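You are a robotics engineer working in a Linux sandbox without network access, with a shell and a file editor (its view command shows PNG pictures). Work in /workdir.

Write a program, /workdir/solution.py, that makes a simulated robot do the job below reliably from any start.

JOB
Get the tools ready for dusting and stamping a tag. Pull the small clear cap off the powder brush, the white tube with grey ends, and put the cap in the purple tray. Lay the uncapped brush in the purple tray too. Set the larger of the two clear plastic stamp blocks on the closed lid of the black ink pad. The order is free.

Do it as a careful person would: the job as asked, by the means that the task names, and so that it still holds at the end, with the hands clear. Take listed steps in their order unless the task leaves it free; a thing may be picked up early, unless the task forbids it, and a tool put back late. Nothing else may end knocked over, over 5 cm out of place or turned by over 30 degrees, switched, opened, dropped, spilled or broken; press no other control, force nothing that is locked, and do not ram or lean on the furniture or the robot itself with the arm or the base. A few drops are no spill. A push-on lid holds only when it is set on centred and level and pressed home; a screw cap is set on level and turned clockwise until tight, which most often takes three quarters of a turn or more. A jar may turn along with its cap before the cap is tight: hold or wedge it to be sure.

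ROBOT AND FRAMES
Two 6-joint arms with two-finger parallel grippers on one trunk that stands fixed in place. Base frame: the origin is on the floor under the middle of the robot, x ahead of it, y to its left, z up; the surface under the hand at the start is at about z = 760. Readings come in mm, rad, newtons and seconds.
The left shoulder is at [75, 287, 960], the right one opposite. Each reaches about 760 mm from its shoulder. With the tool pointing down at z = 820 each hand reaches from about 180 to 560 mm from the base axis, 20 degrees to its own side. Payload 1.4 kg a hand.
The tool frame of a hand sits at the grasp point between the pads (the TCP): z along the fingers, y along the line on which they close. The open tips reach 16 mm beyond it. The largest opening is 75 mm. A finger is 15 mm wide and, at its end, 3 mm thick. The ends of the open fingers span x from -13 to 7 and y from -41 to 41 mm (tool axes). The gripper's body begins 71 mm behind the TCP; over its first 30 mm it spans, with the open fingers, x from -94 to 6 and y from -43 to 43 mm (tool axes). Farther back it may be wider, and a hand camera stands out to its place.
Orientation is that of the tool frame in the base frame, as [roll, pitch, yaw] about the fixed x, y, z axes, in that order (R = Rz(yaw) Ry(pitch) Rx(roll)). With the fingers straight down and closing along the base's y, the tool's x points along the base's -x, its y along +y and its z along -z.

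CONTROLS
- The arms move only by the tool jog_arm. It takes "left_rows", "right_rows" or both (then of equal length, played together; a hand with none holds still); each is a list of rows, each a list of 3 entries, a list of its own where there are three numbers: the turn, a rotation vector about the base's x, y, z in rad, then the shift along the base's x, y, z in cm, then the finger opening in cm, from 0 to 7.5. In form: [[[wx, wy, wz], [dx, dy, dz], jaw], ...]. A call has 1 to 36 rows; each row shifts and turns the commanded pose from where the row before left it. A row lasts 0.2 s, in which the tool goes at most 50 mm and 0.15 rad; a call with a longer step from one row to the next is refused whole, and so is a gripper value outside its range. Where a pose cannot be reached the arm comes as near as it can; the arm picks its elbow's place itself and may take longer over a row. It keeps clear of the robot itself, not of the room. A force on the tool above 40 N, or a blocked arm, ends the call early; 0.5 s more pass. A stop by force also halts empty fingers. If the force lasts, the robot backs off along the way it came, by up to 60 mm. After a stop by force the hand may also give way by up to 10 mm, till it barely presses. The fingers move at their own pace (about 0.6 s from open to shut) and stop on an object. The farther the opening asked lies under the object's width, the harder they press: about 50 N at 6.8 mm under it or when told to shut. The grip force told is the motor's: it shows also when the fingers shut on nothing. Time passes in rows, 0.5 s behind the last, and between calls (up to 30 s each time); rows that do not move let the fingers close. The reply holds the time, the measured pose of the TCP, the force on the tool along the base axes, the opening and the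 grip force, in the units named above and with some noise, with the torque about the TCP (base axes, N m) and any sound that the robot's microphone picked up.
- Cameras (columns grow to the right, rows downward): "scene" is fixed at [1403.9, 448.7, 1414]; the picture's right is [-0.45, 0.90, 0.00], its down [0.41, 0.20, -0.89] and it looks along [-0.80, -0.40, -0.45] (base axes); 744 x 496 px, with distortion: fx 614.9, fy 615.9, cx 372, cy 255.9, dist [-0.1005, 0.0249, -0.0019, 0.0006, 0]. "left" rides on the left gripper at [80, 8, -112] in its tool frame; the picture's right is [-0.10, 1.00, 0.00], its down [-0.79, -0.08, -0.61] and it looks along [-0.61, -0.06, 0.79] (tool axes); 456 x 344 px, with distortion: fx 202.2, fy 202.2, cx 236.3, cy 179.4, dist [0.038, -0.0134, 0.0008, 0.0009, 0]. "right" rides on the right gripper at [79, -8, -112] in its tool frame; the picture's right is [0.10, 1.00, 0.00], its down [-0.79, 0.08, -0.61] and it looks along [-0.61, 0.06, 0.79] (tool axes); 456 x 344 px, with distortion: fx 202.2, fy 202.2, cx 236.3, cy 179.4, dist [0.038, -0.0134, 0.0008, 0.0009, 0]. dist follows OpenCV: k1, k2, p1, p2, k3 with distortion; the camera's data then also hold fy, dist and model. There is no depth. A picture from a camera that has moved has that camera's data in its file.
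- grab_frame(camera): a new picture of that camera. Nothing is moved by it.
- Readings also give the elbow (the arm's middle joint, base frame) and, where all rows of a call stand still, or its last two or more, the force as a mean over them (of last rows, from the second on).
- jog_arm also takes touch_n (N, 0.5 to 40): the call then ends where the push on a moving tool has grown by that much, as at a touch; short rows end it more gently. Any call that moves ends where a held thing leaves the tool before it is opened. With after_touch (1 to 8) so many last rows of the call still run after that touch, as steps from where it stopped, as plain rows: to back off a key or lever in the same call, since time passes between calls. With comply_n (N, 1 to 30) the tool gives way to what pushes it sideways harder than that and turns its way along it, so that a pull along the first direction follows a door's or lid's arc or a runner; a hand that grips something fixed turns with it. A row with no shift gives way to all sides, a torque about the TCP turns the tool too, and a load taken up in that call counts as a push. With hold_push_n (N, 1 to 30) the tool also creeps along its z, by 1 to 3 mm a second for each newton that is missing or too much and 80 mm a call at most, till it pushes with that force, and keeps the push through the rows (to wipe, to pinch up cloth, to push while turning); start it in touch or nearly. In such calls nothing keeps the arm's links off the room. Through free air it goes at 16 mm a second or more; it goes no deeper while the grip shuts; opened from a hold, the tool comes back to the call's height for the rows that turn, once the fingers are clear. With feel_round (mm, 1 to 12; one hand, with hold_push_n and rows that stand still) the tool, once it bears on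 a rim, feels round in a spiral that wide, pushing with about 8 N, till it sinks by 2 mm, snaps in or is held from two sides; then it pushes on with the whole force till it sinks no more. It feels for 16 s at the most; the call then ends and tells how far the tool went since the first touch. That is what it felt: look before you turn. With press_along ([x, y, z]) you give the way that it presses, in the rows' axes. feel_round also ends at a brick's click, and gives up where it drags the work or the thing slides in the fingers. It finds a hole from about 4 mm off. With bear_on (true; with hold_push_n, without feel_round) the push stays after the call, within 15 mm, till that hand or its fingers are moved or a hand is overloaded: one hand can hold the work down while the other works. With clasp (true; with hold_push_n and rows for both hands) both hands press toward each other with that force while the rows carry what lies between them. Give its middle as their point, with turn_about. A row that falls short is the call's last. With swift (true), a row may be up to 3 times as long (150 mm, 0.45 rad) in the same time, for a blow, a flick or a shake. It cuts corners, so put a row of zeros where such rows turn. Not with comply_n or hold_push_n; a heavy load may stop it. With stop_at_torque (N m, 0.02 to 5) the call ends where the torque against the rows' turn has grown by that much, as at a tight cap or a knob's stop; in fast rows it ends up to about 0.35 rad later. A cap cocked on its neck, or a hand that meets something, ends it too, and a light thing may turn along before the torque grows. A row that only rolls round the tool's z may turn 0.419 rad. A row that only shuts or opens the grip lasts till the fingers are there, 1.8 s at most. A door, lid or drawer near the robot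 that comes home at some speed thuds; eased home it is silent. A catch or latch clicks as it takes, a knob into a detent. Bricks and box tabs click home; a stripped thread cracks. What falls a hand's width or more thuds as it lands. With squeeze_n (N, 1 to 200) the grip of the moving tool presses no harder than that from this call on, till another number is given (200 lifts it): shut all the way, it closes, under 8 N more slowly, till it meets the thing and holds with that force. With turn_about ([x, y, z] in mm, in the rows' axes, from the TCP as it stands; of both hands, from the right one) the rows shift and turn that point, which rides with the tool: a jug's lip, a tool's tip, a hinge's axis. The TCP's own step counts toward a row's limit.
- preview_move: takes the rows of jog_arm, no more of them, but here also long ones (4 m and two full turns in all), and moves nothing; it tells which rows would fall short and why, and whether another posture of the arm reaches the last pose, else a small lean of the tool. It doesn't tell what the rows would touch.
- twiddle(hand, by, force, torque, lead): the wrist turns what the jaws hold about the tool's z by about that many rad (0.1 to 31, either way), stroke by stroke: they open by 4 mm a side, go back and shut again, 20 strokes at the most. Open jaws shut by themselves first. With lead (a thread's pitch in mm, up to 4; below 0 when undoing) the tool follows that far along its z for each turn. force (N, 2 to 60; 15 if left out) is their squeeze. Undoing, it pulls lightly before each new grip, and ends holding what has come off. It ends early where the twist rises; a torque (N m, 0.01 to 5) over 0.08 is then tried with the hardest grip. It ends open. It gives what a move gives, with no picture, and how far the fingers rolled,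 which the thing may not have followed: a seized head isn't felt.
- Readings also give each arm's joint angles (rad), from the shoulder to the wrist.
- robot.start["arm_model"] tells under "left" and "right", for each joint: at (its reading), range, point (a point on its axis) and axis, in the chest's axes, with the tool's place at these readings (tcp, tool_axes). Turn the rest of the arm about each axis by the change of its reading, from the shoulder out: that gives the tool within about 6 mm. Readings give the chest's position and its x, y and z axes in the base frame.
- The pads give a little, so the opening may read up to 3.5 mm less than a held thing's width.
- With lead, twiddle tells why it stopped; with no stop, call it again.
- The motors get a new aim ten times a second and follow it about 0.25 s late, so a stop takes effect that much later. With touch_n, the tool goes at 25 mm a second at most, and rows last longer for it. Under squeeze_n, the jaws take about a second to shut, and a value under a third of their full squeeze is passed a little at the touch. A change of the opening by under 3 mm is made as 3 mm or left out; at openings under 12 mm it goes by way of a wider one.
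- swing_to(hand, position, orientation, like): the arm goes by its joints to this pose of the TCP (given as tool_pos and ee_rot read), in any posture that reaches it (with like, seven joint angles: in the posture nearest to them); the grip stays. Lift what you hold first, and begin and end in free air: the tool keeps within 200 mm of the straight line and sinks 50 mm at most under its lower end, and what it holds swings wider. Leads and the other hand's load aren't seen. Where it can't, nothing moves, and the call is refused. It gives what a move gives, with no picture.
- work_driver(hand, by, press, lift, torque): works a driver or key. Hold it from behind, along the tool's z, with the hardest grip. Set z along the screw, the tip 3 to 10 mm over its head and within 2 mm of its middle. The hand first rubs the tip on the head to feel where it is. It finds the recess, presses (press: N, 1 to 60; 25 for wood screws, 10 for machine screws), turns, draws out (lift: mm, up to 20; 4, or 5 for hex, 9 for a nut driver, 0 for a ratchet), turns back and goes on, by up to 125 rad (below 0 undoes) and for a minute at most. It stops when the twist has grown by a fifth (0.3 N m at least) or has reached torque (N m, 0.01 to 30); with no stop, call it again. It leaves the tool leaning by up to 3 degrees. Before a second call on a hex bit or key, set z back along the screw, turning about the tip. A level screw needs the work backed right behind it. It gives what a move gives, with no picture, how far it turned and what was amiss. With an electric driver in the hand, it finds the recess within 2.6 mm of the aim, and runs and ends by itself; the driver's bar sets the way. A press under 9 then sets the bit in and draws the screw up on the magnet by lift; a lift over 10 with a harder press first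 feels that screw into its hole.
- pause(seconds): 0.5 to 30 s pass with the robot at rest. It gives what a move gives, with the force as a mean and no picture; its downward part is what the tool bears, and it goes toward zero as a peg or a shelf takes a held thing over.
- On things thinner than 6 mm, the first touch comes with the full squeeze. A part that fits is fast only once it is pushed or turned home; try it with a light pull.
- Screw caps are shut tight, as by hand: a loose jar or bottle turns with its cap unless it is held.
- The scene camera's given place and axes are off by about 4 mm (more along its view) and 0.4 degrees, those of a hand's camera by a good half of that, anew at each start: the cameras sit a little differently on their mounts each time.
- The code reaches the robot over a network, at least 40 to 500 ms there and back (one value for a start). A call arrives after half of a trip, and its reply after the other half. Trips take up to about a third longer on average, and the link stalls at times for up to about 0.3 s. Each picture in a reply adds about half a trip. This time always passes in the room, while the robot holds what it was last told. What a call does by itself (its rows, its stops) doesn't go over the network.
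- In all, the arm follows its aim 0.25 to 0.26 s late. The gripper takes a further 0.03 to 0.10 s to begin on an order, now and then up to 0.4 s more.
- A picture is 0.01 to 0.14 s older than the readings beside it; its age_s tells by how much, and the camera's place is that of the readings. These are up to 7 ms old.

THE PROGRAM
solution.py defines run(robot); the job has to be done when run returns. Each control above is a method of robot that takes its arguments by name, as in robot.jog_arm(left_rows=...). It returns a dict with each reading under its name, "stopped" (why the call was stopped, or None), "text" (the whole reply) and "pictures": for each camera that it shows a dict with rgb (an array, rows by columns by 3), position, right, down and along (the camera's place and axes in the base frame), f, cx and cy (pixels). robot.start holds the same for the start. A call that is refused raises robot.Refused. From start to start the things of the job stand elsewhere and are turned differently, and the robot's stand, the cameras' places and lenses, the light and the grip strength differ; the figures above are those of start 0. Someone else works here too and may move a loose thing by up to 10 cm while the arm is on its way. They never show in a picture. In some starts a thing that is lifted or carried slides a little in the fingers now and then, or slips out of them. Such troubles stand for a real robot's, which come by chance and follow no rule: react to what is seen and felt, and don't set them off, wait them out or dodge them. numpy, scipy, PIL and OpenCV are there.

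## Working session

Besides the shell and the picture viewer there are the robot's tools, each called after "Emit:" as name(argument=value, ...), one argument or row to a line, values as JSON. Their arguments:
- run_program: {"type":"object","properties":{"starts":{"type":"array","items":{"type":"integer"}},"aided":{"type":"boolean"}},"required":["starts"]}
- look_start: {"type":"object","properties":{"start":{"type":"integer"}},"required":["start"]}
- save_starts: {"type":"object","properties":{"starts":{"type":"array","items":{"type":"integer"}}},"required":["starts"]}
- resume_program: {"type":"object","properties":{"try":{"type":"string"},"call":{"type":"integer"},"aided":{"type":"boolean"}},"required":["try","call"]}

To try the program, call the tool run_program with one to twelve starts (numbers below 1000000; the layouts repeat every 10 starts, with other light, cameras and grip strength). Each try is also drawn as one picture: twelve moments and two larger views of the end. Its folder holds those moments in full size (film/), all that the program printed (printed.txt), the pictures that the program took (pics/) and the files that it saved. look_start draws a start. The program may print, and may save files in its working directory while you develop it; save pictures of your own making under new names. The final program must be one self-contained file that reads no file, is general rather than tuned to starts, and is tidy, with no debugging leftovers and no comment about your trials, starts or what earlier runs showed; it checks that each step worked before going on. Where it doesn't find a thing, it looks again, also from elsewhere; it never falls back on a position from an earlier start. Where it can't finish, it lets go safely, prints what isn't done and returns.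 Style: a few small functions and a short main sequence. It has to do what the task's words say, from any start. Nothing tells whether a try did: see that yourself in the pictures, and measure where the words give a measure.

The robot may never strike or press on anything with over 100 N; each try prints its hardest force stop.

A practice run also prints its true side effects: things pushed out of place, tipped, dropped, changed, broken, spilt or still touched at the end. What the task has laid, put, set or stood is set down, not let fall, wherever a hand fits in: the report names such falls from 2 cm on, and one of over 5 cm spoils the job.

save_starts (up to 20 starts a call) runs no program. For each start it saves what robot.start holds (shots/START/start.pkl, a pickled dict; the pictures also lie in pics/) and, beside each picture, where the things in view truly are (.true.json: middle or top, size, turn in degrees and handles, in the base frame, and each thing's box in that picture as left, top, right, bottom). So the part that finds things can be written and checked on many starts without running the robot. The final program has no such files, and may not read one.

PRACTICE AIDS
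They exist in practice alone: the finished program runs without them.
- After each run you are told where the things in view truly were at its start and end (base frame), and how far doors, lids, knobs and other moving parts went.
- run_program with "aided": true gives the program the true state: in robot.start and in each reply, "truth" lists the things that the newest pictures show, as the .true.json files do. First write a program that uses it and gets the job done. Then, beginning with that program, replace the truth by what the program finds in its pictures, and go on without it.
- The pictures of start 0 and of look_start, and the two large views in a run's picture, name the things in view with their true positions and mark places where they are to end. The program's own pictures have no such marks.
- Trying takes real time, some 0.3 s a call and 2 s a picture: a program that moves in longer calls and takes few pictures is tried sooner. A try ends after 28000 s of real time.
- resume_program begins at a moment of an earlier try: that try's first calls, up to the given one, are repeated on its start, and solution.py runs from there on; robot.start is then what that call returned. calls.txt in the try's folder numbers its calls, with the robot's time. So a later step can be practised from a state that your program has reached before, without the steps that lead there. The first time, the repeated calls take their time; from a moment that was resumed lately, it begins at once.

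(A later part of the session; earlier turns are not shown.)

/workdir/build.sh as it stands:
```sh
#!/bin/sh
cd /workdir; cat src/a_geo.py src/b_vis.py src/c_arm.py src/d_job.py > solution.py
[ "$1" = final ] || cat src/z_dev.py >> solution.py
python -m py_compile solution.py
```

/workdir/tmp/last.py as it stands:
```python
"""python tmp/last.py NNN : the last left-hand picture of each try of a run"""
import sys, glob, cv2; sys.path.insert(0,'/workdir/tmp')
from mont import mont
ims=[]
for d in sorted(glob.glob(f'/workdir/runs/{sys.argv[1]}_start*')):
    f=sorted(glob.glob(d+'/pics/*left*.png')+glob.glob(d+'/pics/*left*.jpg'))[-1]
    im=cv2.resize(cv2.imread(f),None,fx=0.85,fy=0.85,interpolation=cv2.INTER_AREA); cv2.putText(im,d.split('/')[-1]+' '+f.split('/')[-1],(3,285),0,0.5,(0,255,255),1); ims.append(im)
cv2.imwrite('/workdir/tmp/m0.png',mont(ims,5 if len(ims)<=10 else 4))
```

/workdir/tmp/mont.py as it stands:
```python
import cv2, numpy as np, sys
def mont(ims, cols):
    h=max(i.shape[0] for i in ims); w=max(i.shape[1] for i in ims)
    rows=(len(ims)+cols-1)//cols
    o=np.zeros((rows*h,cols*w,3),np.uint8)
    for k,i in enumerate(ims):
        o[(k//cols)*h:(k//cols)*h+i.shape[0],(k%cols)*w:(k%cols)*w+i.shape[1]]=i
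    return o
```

Emit:
run_program(
  starts=[152,81,84,89,86,87],
  aided=true,
)

```text
start 152: the program ran to its end; ended at 287 s after 205 calls; force stops 0; side effects: none; picture: runs/041_start152/film.png
truly, at the start (base frame, mm): anti-static powder brush middle [542.0, -137.0, 776.0], turned -143.0 degrees; powder tray top [636.0, 232.0, 763.0], turned 42.0 degrees; large clear stamp middle [397.0, -76.0, 766.0], turned 100.0 degrees; ink pad lid middle [361.0, -191.0, 772.0], turned -135.0 degrees; gel pen middle [233.0, -621.0, 764.0], turned -137.0 degrees; gel pen middle [296.0, -704.0, 764.0], turned -128.0 degrees; heat tool cord middle [470.0, -616.0, 768.0]; card strip middle [106.0, -672.0, 760.0], turned -132.0 degrees; card strip middle [152.0, -718.0, 760.0], turned -137.0 degrees; watermark ink pad middle [361.0, -191.0, 767.0], turned -135.0 degrees; tweezer arm middle [560.0, -485.0, 768.0], turned to -0.0 degrees (shut 0.0, open 4.0); cross-lock tweezers middle [577.0, -493.0, 770.0], turned -51.0 degrees; heat tool middle [610.0, -397.0, 792.0], turned -35.0 degrees; heat tool switch middle [602.0, -357.0, 792.0], turned to -0.0 degrees (shut 0.0, open -22.0); powder tray middle [636.0, 232.0, 770.0], turned 42.0 degrees; punch lever middle [318.0, -855.0, 818.0], turned to -0.0 degrees (shut 0.0, open 18.0)
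truly, at the end (base frame, mm): anti-static powder brush middle [648.0, 219.0, 779.0], turned 137.0 degrees; powder tray top [640.0, 230.0, 763.0], turned 43.0 degrees; large clear stamp middle [359.0, -190.0, 784.0], turned 104.0 degrees; ink pad lid middle [360.0, -189.0, 772.0], turned -136.0 degrees; watermark ink pad middle [360.0, -189.0, 767.0], turned -136.0 degrees; gel pen middle [233.0, -621.0, 764.0], turned -137.0 degrees; tweezer arm middle [560.0, -485.0, 768.0], turned to -0.0 degrees (shut 0.0, open 4.0); heat tool cord middle [470.0, -616.0, 768.0]; cross-lock tweezers middle [577.0, -493.0, 770.0], turned -51.0 degrees; heat tool middle [610.0, -397.0, 792.0], turned -35.0 degrees; heat tool switch middle [602.0, -357.0, 792.0], turned to -0.0 degrees (shut 0.0, open -22.0); gel pen middle [296.0, -704.0, 764.0], turned -128.0 degrees; card strip middle [106.0, -672.0, 760.0], turned -132.0 degrees; brush cap middle [575.0, 219.0, 778.0], turned -26.0 degrees; card strip middle [152.0, -718.0, 760.0], turned -137.0 degrees; wire stand middle [663.0, -435.0, 773.0], turned to -0.0 degrees (shut 0.0, open 62.0)
truly, parts that move: tweezer arm turns from 0 (shut) to 4 (open) degrees: -0 at the start, -0 to -0 on the way, -0 at the end; heat tool switch turns from 0 (shut) to -22 (open) degrees: -0 at the start, -0 to -0 on the way, -0 at the end; punch lever turns from 0 (shut) to 18 (open) degrees: -0 at the start, -0 to -0 on the way, -0 at the end; wire stand turns from 0 (shut) to 62 (open) degrees: -0 at the start, -0 to -0 on the way, -0 at the end; right powder box latch turns from 0 (shut) to 100 (open) degrees: -0 at the start, -0 to -0 on the way, -0 at the end; left powder box latch turns from 0 (shut) to 100 (open) degrees: -0 at the start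, -0 to -0 on the way, -0 at the end
Setback while trying to set the large stamp on the ink pad: the large stamp has moved
Setback while trying to lay the brush in the tray: the brush is not well placed on the tray

start 81: the program ran to its end; ended at 302 s after 193 calls; force stops 0; side effects: none; picture: runs/041_start81/film.png
truly, at the start (base frame, mm): anti-static powder brush middle [542.0, -137.0, 776.0], turned -143.0 degrees; powder tray top [682.0, 103.0, 763.0], turned 21.0 degrees; large clear stamp middle [257.0, -128.0, 766.0], turned -96.0 degrees; ink pad lid middle [361.0, -191.0, 772.0], turned -135.0 degrees; gel pen middle [233.0, -621.0, 764.0], turned -137.0 degrees; gel pen middle [296.0, -704.0, 764.0], turned -128.0 degrees; card strip middle [106.0, -672.0, 760.0], turned -132.0 degrees; card strip middle [152.0, -718.0, 760.0], turned -137.0 degrees; heat tool cord middle [470.0, -616.0, 768.0]; watermark ink pad middle [361.0, -191.0, 767.0], turned -135.0 degrees; tweezer arm middle [560.0, -485.0, 768.0], turned to -0.0 degrees (shut 0.0, open 4.0); cross-lock tweezers middle [577.0, -493.0, 770.0], turned -51.0 degrees; punch lever middle [318.0, -855.0, 818.0], turned to -0.0 degrees (shut 0.0, open 18.0); circle punch middle [317.0, -854.0, 785.0], turned 135.0 degrees; heat tool middle [610.0, -397.0, 792.0], turned -35.0 degrees; heat tool switch middle [602.0, -357.0, 792.0], turned to -0.0 degrees (shut 0.0, open -22.0)
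truly, at the end (base frame, mm): anti-static powder brush middle [691.0, 80.0, 779.0], turned -74.0 degrees; powder tray top [681.0, 106.0, 763.0], turned 21.0 degrees; large clear stamp middle [361.0, -191.0, 784.0], turned -104.0 degrees; ink pad lid middle [361.0, -191.0, 772.0], turned -135.0 degrees; watermark ink pad middle [361.0, -191.0, 767.0], turned -135.0 degrees; gel pen middle [233.0, -621.0, 764.0], turned -137.0 degrees; heat tool cord middle [470.0, -616.0, 768.0]; tweezer arm middle [560.0, -485.0, 768.0], turned to -0.0 degrees (shut 0.0, open 4.0); cross-lock tweezers middle [577.0, -493.0, 770.0], turned -51.0 degrees; heat tool middle [610.0, -397.0, 792.0], turned -35.0 degrees; heat tool switch middle [602.0, -357.0, 792.0], turned to -0.0 degrees (shut 0.0, open -22.0); gel pen middle [296.0, -704.0, 764.0], turned -128.0 degrees; card strip middle [106.0, -672.0, 760.0], turned -132.0 degrees; card strip middle [152.0, -718.0, 760.0], turned -137.0 degrees; wire stand middle [663.0, -435.0, 773.0], turned to -0.0 degrees (shut 0.0, open 62.0)
truly, parts that move: tweezer arm turns from 0 (shut) to 4 (open) degrees: -0 at the start, -0 to -0 on the way, -0 at the end; punch lever turns from 0 (shut) to 18 (open) degrees: -0 at the start, -0 to -0 on the way, -0 at the end; heat tool switch turns from 0 (shut) to -22 (open) degrees: -0 at the start, -0 to -0 on the way, -0 at the end; wire stand turns from 0 (shut) to 62 (open) degrees: -0 at the start, -0 to -0 on the way, -0 at the end; right powder box latch turns from 0 (shut) to 100 (open) degrees: -0 at the start, -0 to -0 on the way, -0 at the end; left powder box latch turns from 0 (shut) to 100 (open) degrees: -0 at the start, -0 to -0 on the way, -0 at the end
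Setback while trying to lay the brush in the tray: the brush is not well placed on the tray

start 84: the program ran to its end; ended at 280 s after 198 calls; force stops 0; side effects: none; picture: runs/041_start84/film.png
truly, at the start (base frame, mm): anti-static powder brush middle [542.0, -66.0, 776.0], turned -143.0 degrees; powder tray top [662.0, 228.0, 763.0], turned 59.0 degrees; large clear stamp middle [392.0, 82.0, 766.0], turned 131.0 degrees; ink pad lid middle [361.0, -120.0, 772.0], turned -135.0 degrees; gel pen middle [233.0, -550.0, 764.0], turned -137.0 degrees; gel pen middle [296.0, -634.0, 764.0], turned -128.0 degrees; heat tool cord middle [470.0, -545.0, 768.0]; card strip middle [106.0, -601.0, 760.0], turned -132.0 degrees; card strip middle [152.0, -647.0, 760.0], turned -137.0 degrees; tweezer arm middle [560.0, -414.0, 768.0], turned to -0.0 degrees (shut 0.0, open 4.0); cross-lock tweezers middle [577.0, -422.0, 770.0], turned -51.0 degrees; watermark ink pad middle [361.0, -120.0, 767.0], turned -135.0 degrees; powder tray middle [662.0, 228.0, 770.0], turned 59.0 degrees; punch lever middle [318.0, -785.0, 818.0], turned to -0.0 degrees (shut 0.0, open 18.0); heat tool middle [610.0, -326.0, 792.0], turned -35.0 degrees; circle punch middle [317.0, -784.0, 785.0], turned 135.0 degrees
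truly, at the end (base frame, mm): anti-static powder brush middle [671.0, 214.0, 779.0], turned -38.0 degrees; powder tray top [662.0, 228.0, 763.0], turned 59.0 degrees; large clear stamp middle [361.0, -125.0, 784.0], turned 130.0 degrees; ink pad lid middle [364.0, -126.0, 772.0], turned -135.0 degrees; gel pen middle [233.0, -550.0, 764.0], turned -137.0 degrees; heat tool cord middle [470.0, -545.0, 768.0]; watermark ink pad middle [364.0, -126.0, 767.0], turned -135.0 degrees; gel pen middle [296.0, -634.0, 764.0], turned -128.0 degrees; card strip middle [106.0, -601.0, 760.0], turned -132.0 degrees; tweezer arm middle [560.0, -414.0, 768.0], turned to -0.0 degrees (shut 0.0, open 4.0); cross-lock tweezers middle [577.0, -422.0, 770.0], turned -51.0 degrees; card strip middle [152.0, -647.0, 760.0], turned -137.0 degrees; heat tool middle [610.0, -326.0, 792.0], turned -35.0 degrees; heat tool switch middle [602.0, -286.0, 792.0], turned to -0.0 degrees (shut 0.0, open -22.0); brush cap middle [607.0, 203.0, 778.0], turned -34.0 degrees; wire stand middle [663.0, -364.0, 773.0], turned to -0.0 degrees (shut 0.0, open 62.0)
truly, parts that move: tweezer arm turns from 0 (shut) to 4 (open) degrees: -0 at the start, -0 to -0 on the way, -0 at the end; punch lever turns from 0 (shut) to 18 (open) degrees: -0 at the start, -0 to -0 on the way, -0 at the end; heat tool switch turns from 0 (shut) to -22 (open) degrees: -0 at the start, -0 to -0 on the way, -0 at the end; wire stand turns from 0 (shut) to 62 (open) degrees: -0 at the start, -0 to -0 on the way, -0 at the end; right powder box latch turns from 0 (shut) to 100 (open) degrees: -0 at the start, -0 to -0 on the way, -0 at the end; left powder box latch turns from 0 (shut) to 100 (open) degrees: -0 at the start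, -0 to -0 on the way, -0 at the end
Setback while trying to lay the brush in the tray: the brush is not well placed on the tray

start 89: the program ran to its end; ended at 307 s after 200 calls; force stops 0; side effects: none; picture: runs/041_start89/film.png
truly, at the start (base frame, mm): anti-static powder brush middle [472.0, -137.0, 776.0], turned -143.0 degrees; powder tray top [626.0, 128.0, 763.0], turned -145.0 degrees; large clear stamp middle [386.0, 28.0, 766.0], turned 72.0 degrees; ink pad lid middle [290.0, -191.0, 772.0], turned -135.0 degrees; gel pen middle [162.0, -621.0, 764.0], turned -137.0 degrees; heat tool cord middle [399.0, -616.0, 768.0]; gel pen middle [226.0, -704.0, 764.0], turned -128.0 degrees; tweezer arm middle [489.0, -485.0, 768.0], turned to -0.0 degrees (shut 0.0, open 4.0); cross-lock tweezers middle [507.0, -493.0, 770.0], turned -51.0 degrees; heat tool middle [539.0, -397.0, 792.0], turned -35.0 degrees; card strip middle [35.0, -672.0, 760.0], turned -132.0 degrees; heat tool switch middle [531.0, -357.0, 792.0], turned to -0.0 degrees (shut 0.0, open -22.0); card strip middle [81.0, -718.0, 760.0], turned -137.0 degrees; watermark ink pad middle [290.0, -191.0, 767.0], turned -135.0 degrees; powder tray middle [626.0, 128.0, 770.0], turned -145.0 degrees; wire stand middle [593.0, -435.0, 773.0], turned to -0.0 degrees (shut 0.0, open 62.0)
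truly, at the end (base frame, mm): anti-static powder brush middle [628.0, 114.0, 779.0], turned 150.0 degrees; powder tray top [629.0, 127.0, 763.0], turned -144.0 degrees; large clear stamp middle [285.0, -192.0, 784.0], turned 77.0 degrees; ink pad lid middle [291.0, -189.0, 772.0], turned -135.0 degrees; watermark ink pad middle [291.0, -189.0, 767.0], turned -135.0 degrees; tweezer arm middle [489.0, -485.0, 768.0], turned to -0.0 degrees (shut 0.0, open 4.0); heat tool middle [539.0, -397.0, 792.0], turned -35.0 degrees; cross-lock tweezers middle [507.0, -493.0, 770.0], turned -51.0 degrees; heat tool switch middle [531.0, -357.0, 792.0], turned to -0.0 degrees (shut 0.0, open -22.0); gel pen middle [162.0, -621.0, 764.0], turned -137.0 degrees; heat tool cord middle [399.0, -616.0, 768.0]; wire stand middle [593.0, -435.0, 773.0], turned to -0.0 degrees (shut 0.0, open 62.0); gel pen middle [226.0, -704.0, 764.0], turned -128.0 degrees; card strip middle [35.0, -672.0, 760.0], turned -132.0 degrees; card strip middle [81.0, -718.0, 760.0], turned -137.0 degrees; brush cap middle [572.0, 116.0, 778.0], turned -83.0 degrees
truly, parts that move: tweezer arm turns from 0 (shut) to 4 (open) degrees: -0 at the start, -0 to -0 on the way, -0 at the end; heat tool switch turns from 0 (shut) to -22 (open) degrees: -0 at the start, -0 to -0 on the way, -0 at the end; wire stand turns from 0 (shut) to 62 (open) degrees: -0 at the start, -0 to -0 on the way, -0 at the end; punch lever turns from 0 (shut) to 18 (open) degrees: -0 at the start, -0 to -0 on the way, -0 at the end; left powder box latch turns from 0 (shut) to 100 (open) degrees: -0 at the start, -0 to -0 on the way, -0 at the end; right powder box latch turns from 0 (shut) to 100 (open) degrees: -0 at the start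, -0 to -0 on the way, -0 at the end
Setback while trying to lay the brush in the tray: the brush is not well placed on the tray

start 86: the program ran to its end; ended at 285 s after 209 calls; force stops 0; side effects: none; picture: runs/041_start86/film.png
truly, at the start (base frame, mm): anti-static powder brush middle [507.0, -102.0, 776.0], turned -143.0 degrees; powder tray top [589.0, 244.0, 763.0], turned -159.0 degrees; large clear stamp middle [366.0, 47.0, 766.0], turned 91.0 degrees; ink pad lid middle [325.0, -156.0, 772.0], turned -135.0 degrees; watermark ink pad middle [325.0, -156.0, 767.0], turned -135.0 degrees; brush cap middle [529.0, -152.0, 774.0], turned -143.0 degrees; heat tool switch middle [566.0, -322.0, 792.0], turned to -0.0 degrees (shut 0.0, open -22.0); powder tray middle [589.0, 244.0, 770.0], turned -159.0 degrees; heat tool middle [575.0, -362.0, 792.0], turned -35.0 degrees; cross-lock tweezers middle [542.0, -458.0, 770.0], turned -51.0 degrees; tweezer arm middle [525.0, -450.0, 768.0], turned to -0.0 degrees (shut 0.0, open 4.0)
truly, at the end (base frame, mm): anti-static powder brush middle [587.0, 253.0, 779.0], turned 143.0 degrees; powder tray top [590.0, 244.0, 763.0], turned -159.0 degrees; large clear stamp middle [325.0, -150.0, 784.0], turned 95.0 degrees; ink pad lid middle [326.0, -150.0, 772.0], turned -135.0 degrees; gel pen middle [197.0, -585.0, 764.0], turned -137.0 degrees; watermark ink pad middle [326.0, -150.0, 767.0], turned -135.0 degrees; heat tool cord middle [434.0, -581.0, 768.0]; tweezer arm middle [525.0, -450.0, 768.0], turned to -0.0 degrees (shut 0.0, open 4.0); cross-lock tweezers middle [542.0, -458.0, 770.0], turned -51.0 degrees; heat tool middle [575.0, -362.0, 792.0], turned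 -35.0 degrees; gel pen middle [261.0, -669.0, 764.0], turned -128.0 degrees; brush cap middle [546.0, 206.0, 778.0], turned -47.0 degrees; powder tray middle [590.0, 244.0, 770.0], turned -159.0 degrees
truly, parts that move: heat tool switch turns from 0 (shut) to -22 (open) degrees: -0 at the start, -0 to -0 on the way, -0 at the end; tweezer arm turns from 0 (shut) to 4 (open) degrees: -0 at the start, -0 to -0 on the way, -0 at the end; wire stand turns from 0 (shut) to 62 (open) degrees: -0 at the start, -0 to -0 on the way, -0 at the end; right powder box latch turns from 0 (shut) to 100 (open) degrees: -0 at the start, -0 to -0 on the way, -0 at the end; left powder box latch turns from 0 (shut) to 100 (open) degrees: -0 at the start, -0 to -0 on the way, -0 at the end
Setback while trying to lay the brush in the tray: the brush is not well placed on the tray

start 87: the program ran to its end; ended at 285 s after 196 calls; force stops 0; side effects: none; picture: runs/041_start87/film.png
truly, at the start (base frame, mm): anti-static powder brush middle [507.0, -173.0, 776.0], turned -143.0 degrees; powder tray top [655.0, 92.0, 763.0], turned -116.0 degrees; large clear stamp middle [237.0, -139.0, 766.0], turned 121.0 degrees; ink pad lid middle [325.0, -226.0, 772.0], turned -135.0 degrees; watermark ink pad middle [325.0, -226.0, 767.0], turned -135.0 degrees; brush cap middle [529.0, -222.0, 774.0], turned -143.0 degrees; heat tool switch middle [566.0, -392.0, 792.0], turned to -0.0 degrees (shut 0.0, open -22.0); heat tool middle [575.0, -432.0, 792.0], turned -35.0 degrees; cross-lock tweezers middle [542.0, -528.0, 770.0], turned -51.0 degrees; tweezer arm middle [525.0, -520.0, 768.0], turned to -0.0 degrees (shut 0.0, open 4.0); wire stand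 middle [628.0, -470.0, 773.0], turned to -0.0 degrees (shut 0.0, open 62.0)
truly, at the end (base frame, mm): anti-static powder brush middle [684.0, 80.0, 779.0], turned -40.0 degrees; powder tray top [661.0, 92.0, 763.0], turned -116.0 degrees; large clear stamp middle [324.0, -230.0, 784.0], turned 121.0 degrees; ink pad lid middle [325.0, -226.0, 772.0], turned -135.0 degrees; watermark ink pad middle [325.0, -226.0, 767.0], turned -135.0 degrees; heat tool switch middle [566.0, -392.0, 792.0], turned to -0.0 degrees (shut 0.0, open -22.0); heat tool middle [575.0, -432.0, 792.0], turned -35.0 degrees; gel pen middle [197.0, -656.0, 764.0], turned -137.0 degrees; tweezer arm middle [525.0, -520.0, 768.0], turned to -0.0 degrees (shut 0.0, open 4.0); cross-lock tweezers middle [542.0, -528.0, 770.0], turned -51.0 degrees; heat tool cord middle [434.0, -651.0, 768.0]; gel pen middle [261.0, -740.0, 764.0], turned -128.0 degrees; wire stand middle [628.0, -470.0, 773.0], turned to -0.0 degrees (shut 0.0, open 62.0); card strip middle [71.0, -707.0, 760.0], turned -132.0 degrees; card strip middle [117.0, -753.0, 760.0], turned -137.0 degrees
truly, parts that move: heat tool switch turns from 0 (shut) to -22 (open) degrees: -0 at the start, -0 to -0 on the way, -0 at the end; tweezer arm turns from 0 (shut) to 4 (open) degrees: -0 at the start, -0 to -0 on the way, -0 at the end; wire stand turns from 0 (shut) to 62 (open) degrees: -0 at the start, -0 to -0 on the way, -0 at the end; right powder box latch turns from 0 (shut) to 100 (open) degrees: -0 at the start, -0 to -0 on the way, -0 at the end; left powder box latch turns from 0 (shut) to 100 (open) degrees: -0 at the start, -0 to -0 on the way, -0 at the end
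Setback while trying to lay the brush in the tray: the brush is not well placed on the tray
```

```bash
cd /workdir && ./build.sh final && python tmp/sumr.py 041 | cut -c1-330; OMP_NUM_THREADS=1 python tmp/last.py 041
```

```text
== 041_start81 [192 t294 p37
   [135 t215 p26] INJECT 1
   [145 t225 p27] LIES brush False [[42.0, -17.0, -1.0], [-78.0, -18.0, 15.0]]
   [145 t225 p27] SETBACK the brush is not well placed on the tray stow_brush/miss
   [151 t249 p30] LIES brush False [[50.0, -19.0, -2.0], [-70.0, -19.0, 12.0]]
   grips 59.3 30.8 20.1 26.6 26.2 | touch 1.1 -0.7 -2.1 11.2 3. | lies  [1, -0, 3]  [-41, 17, -5]  [[62, -34, -0], [-58, -25, 3]]
== 041_start84 [197 t273 p37
   [6 t18 p1] search right large stamp [394. 102. 774.] 0.88 [16.8 39.8  7.7]
   [21 t36 p5] search right ink pad [ 368. -110.  775.] 0.90 [17.9 33.1  6. ]
   [142 t205 p27] INJECT 1
   [150 t213 p28] LIES brush False [[42.0, -12.0, 1.0], [-78.0, -14.0, 16.0]]
   [150 t213 p28] SETBACK the brush is not well placed on the tray stow_brush/miss
   [154 t227 p30] LIES brush False [[41.0, -12.0, 2.0], [-78.0, -22.0, 13.0]]
   grips 59.4 30.9 20.6 28.1 25.2 | touch 1. 0.5 2.6 9.3 -1.5 | lies  [0, 3, 0]  [-49, 25, -4]  [[55, -14, 2], [-66, -15, 3]]
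== 041_start86 [208 t280 p39
   [3 t8 p0] search scene brush None 0.00 
   [40 t57 p8] search scene brush None 0.00 
   [42 t62 p9] search right brush None 0.00 
   [155 t221 p29] INJECT 1
   [168 t232 p30] LIES brush False [[45.0, 17.0, 0.0], [-75.0, 15.0, 15.0]]
   [168 t232 p30] SETBACK the brush is not well placed on the tray stow_brush/miss
   [172 t243 p32] search left brush [571. 254. 775.] 0.93 [ -0.6 -32.2  -0.8]
   [172 t243 p32] LIES brush False [[46.0, 14.0, -0.0], [-73.0, 12.0, 14.0]]
   grips 59.0 30.2 20.3 29.1 29.0 | touch -2. -0.9 -2.5 2.9 0.3 | lies  [-0, -0, 0]  [-54, -21, -1]  [[62, 9, 1], [-59, 9, 3]]
== 041_start87 [195 t276 p37
   [140 t197 p26] INJECT -1
   [149 t207 p27] LIES brush False [[74.0, -22.0, 16.0], [-46.0, -20.0, 6.0]]
   [149 t207 p27] SETBACK the brush is not well placed on the tray stow_brush/miss
   [155 t229 p30] LIES brush False [[77.0, -24.0, 15.0], [-43.0, -20.0, 6.0]]
   grips 59.3 30.8 20.3 29.6 28.5 | touch 1. 1.1 -1.3 16.3 -0.2 | lies  [-3, -4, -1]  [-49, 14, -5]  [[55, -31, 3], [-65, -20, 8]]
== 041_start89 [199 t300 p38
   [44 t71 p8] search right brush [ 470. -143.  772.] 0.95 [-23.7 -29.   -3.8]
   [146 t230 p27] INJECT 1
   [155 t239 p28] LIES brush False [[39.0, -17.0, 0.0], [-81.0, -14.0, 16.0]]
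   [155 t239 p28] SETBACK the brush is not well placed on the tray stow_brush/miss
   [161 t259 p31] LIES brush False [[38.0, -17.0, 0.0], [-81.0, -16.0, 15.0]]
   grips 59.0 30.5 20.6 26.9 27.6 | touch 0.5 5.7 -4.2 11. 3.8 | lies  [-6, -1, 0]  [-47, 22, -3]  [[54, -10, 1], [-66, -11, 2]]
== 041_start152 [204 t281 p38
   [8 t20 p2] search right large stamp [ 444. -114.  764.] 0.77 [ 45.9 -41.9  -2.2]
   [8 t20 p2] SETBACK the large stamp has moved set_stamp/fetch/pick/approach
   [156 t222 p27] INJECT 1
   [168 t233 p28] LIES brush False [[43.0, -19.0, -1.0], [-77.0, -12.0, 14.0]]
   [168 t233 p28] SETBACK the brush is not well placed on the tray stow_brush/miss
   [174 t252 p31] LIES brush False [[43.0, -20.0, -1.0], [-77.0, -14.0, 13.0]]
   grips 59.2 30.5 20.5 27.0 27.0 | touch 0.4 0. -1.7 8.3 6.3 | lies  [-1, 1, 3]  [-52, 30, 1]  [[61, -13, 0], [-59, -14, 2]]
```

View /workdir/tmp/m0.png

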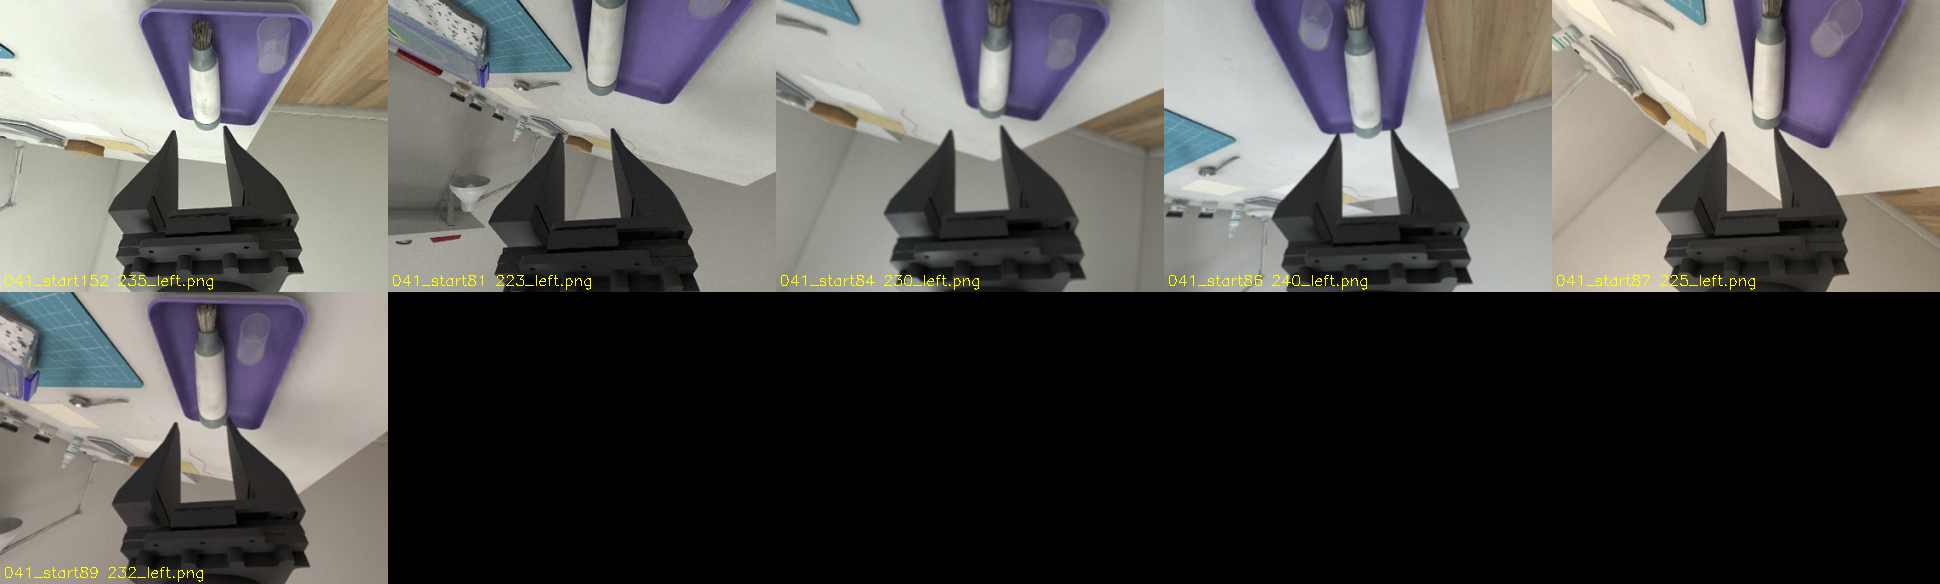

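```bash
cd /workdir && rm -rf src_v10_copy && cp -r src src_v11 && cp solution.py tmp/final_v11.py && md5sum solution.py && wc -l solution.py && awk 'length>120' solution.py | wc -l && grep -nE "open\(|pickle|truth|note\(\"" solution.py | grep -v "hand.open\|self.open\|left.open\|def open"; diff tmp/final_v10.py solution.py
```

```text
ad0832cb4364f11c15ed3cf973af6591  solution.py
1088 solution.py
0
190c190
<     It is well placed when its ends, along its x, are within the bounds of what it rests on.
---
>     It is well placed when its feet, points of its underside, are within bounds of the floor that it rests on.
192c192
<     period, rolls, proof, give, tilt, ends, ways = 180, [0], 0.5, 1, 0, [0], [frame()]
---
>     period, rolls, proof, give, tilt, ways = 180, [0], 0.5, 1, 0, [frame()]
201c201
<     floor, bounds = 8.5, (28, 16, 25)
---
>     floor, bounds = 8.5, (28, 16, 10)
220c220
<     floor, bounds = -11.0, (78, 50, 20)
---
>     floor, bounds = -11.0, (78, 50, 11)
238c238
<     opening, spare, squeeze, widths = 75, 0, 25, (54, 68)
---
>     feet, opening, spare, squeeze, widths = -height * Z, 75, 0, 25, (54, 68)
259c259,260
<     name, height, period, room, tilt, ends = "brush", 16.0, 360, (170, 65), 4 * DEG, [-60, 50]
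---
>     name, height, period, room = "brush", 16.0, 360, (170, 65)
>     tilt, feet = 4 * DEG, np.array([(-58, 0, -18), (62, 0, -6)])
301a303,315
> class HeldBrush(Brush):
>     """The brush as its own hand sees it; nearly end on, it takes the dark tuft to tell how far away it is."""
>     tuft = np.r_[ring(52, 6), ring(62, 6.8), ring(65, 3.5)]
> 
>     def edges(self, eye):
>         points, outward = silhouette(self.tuft, eye)
>         tip, end_on = points[:, 0] > 56, unit(eye)[0] > 0.6
>         return super().edges(eye) + ([Edge(points[tip], outward[tip], self.bristles, 8)] if end_on else [])
> 
>     def bristles(self, picture, across):
>         return (across(picture.log_light, 2) - across(picture.log_light, -2)) / 0.4
> 
> 
312c326
<     proof, give = 0.42, np.array([1, 1, 0.15, 0.3, 0.3, 2])
---
>     feet, proof, give = -upright * Z, 0.42, np.array([1, 1, 0.15, 0.3, 0.3, 2])
856c870
<         seen = refit(hand.picture(), BRUSH, expected, IN_HAND, 16)
---
>         seen = refit(hand.picture(), HeldBrush(), expected, IN_HAND, 16)
947c961
<     return (abs(apply(inv(base) @ pose, np.outer(thing.ends, X))) < ground.bounds).all()
---
>     return (abs(apply(inv(base) @ pose, thing.feet) - ground.floor * Z) < ground.bounds).all()
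```

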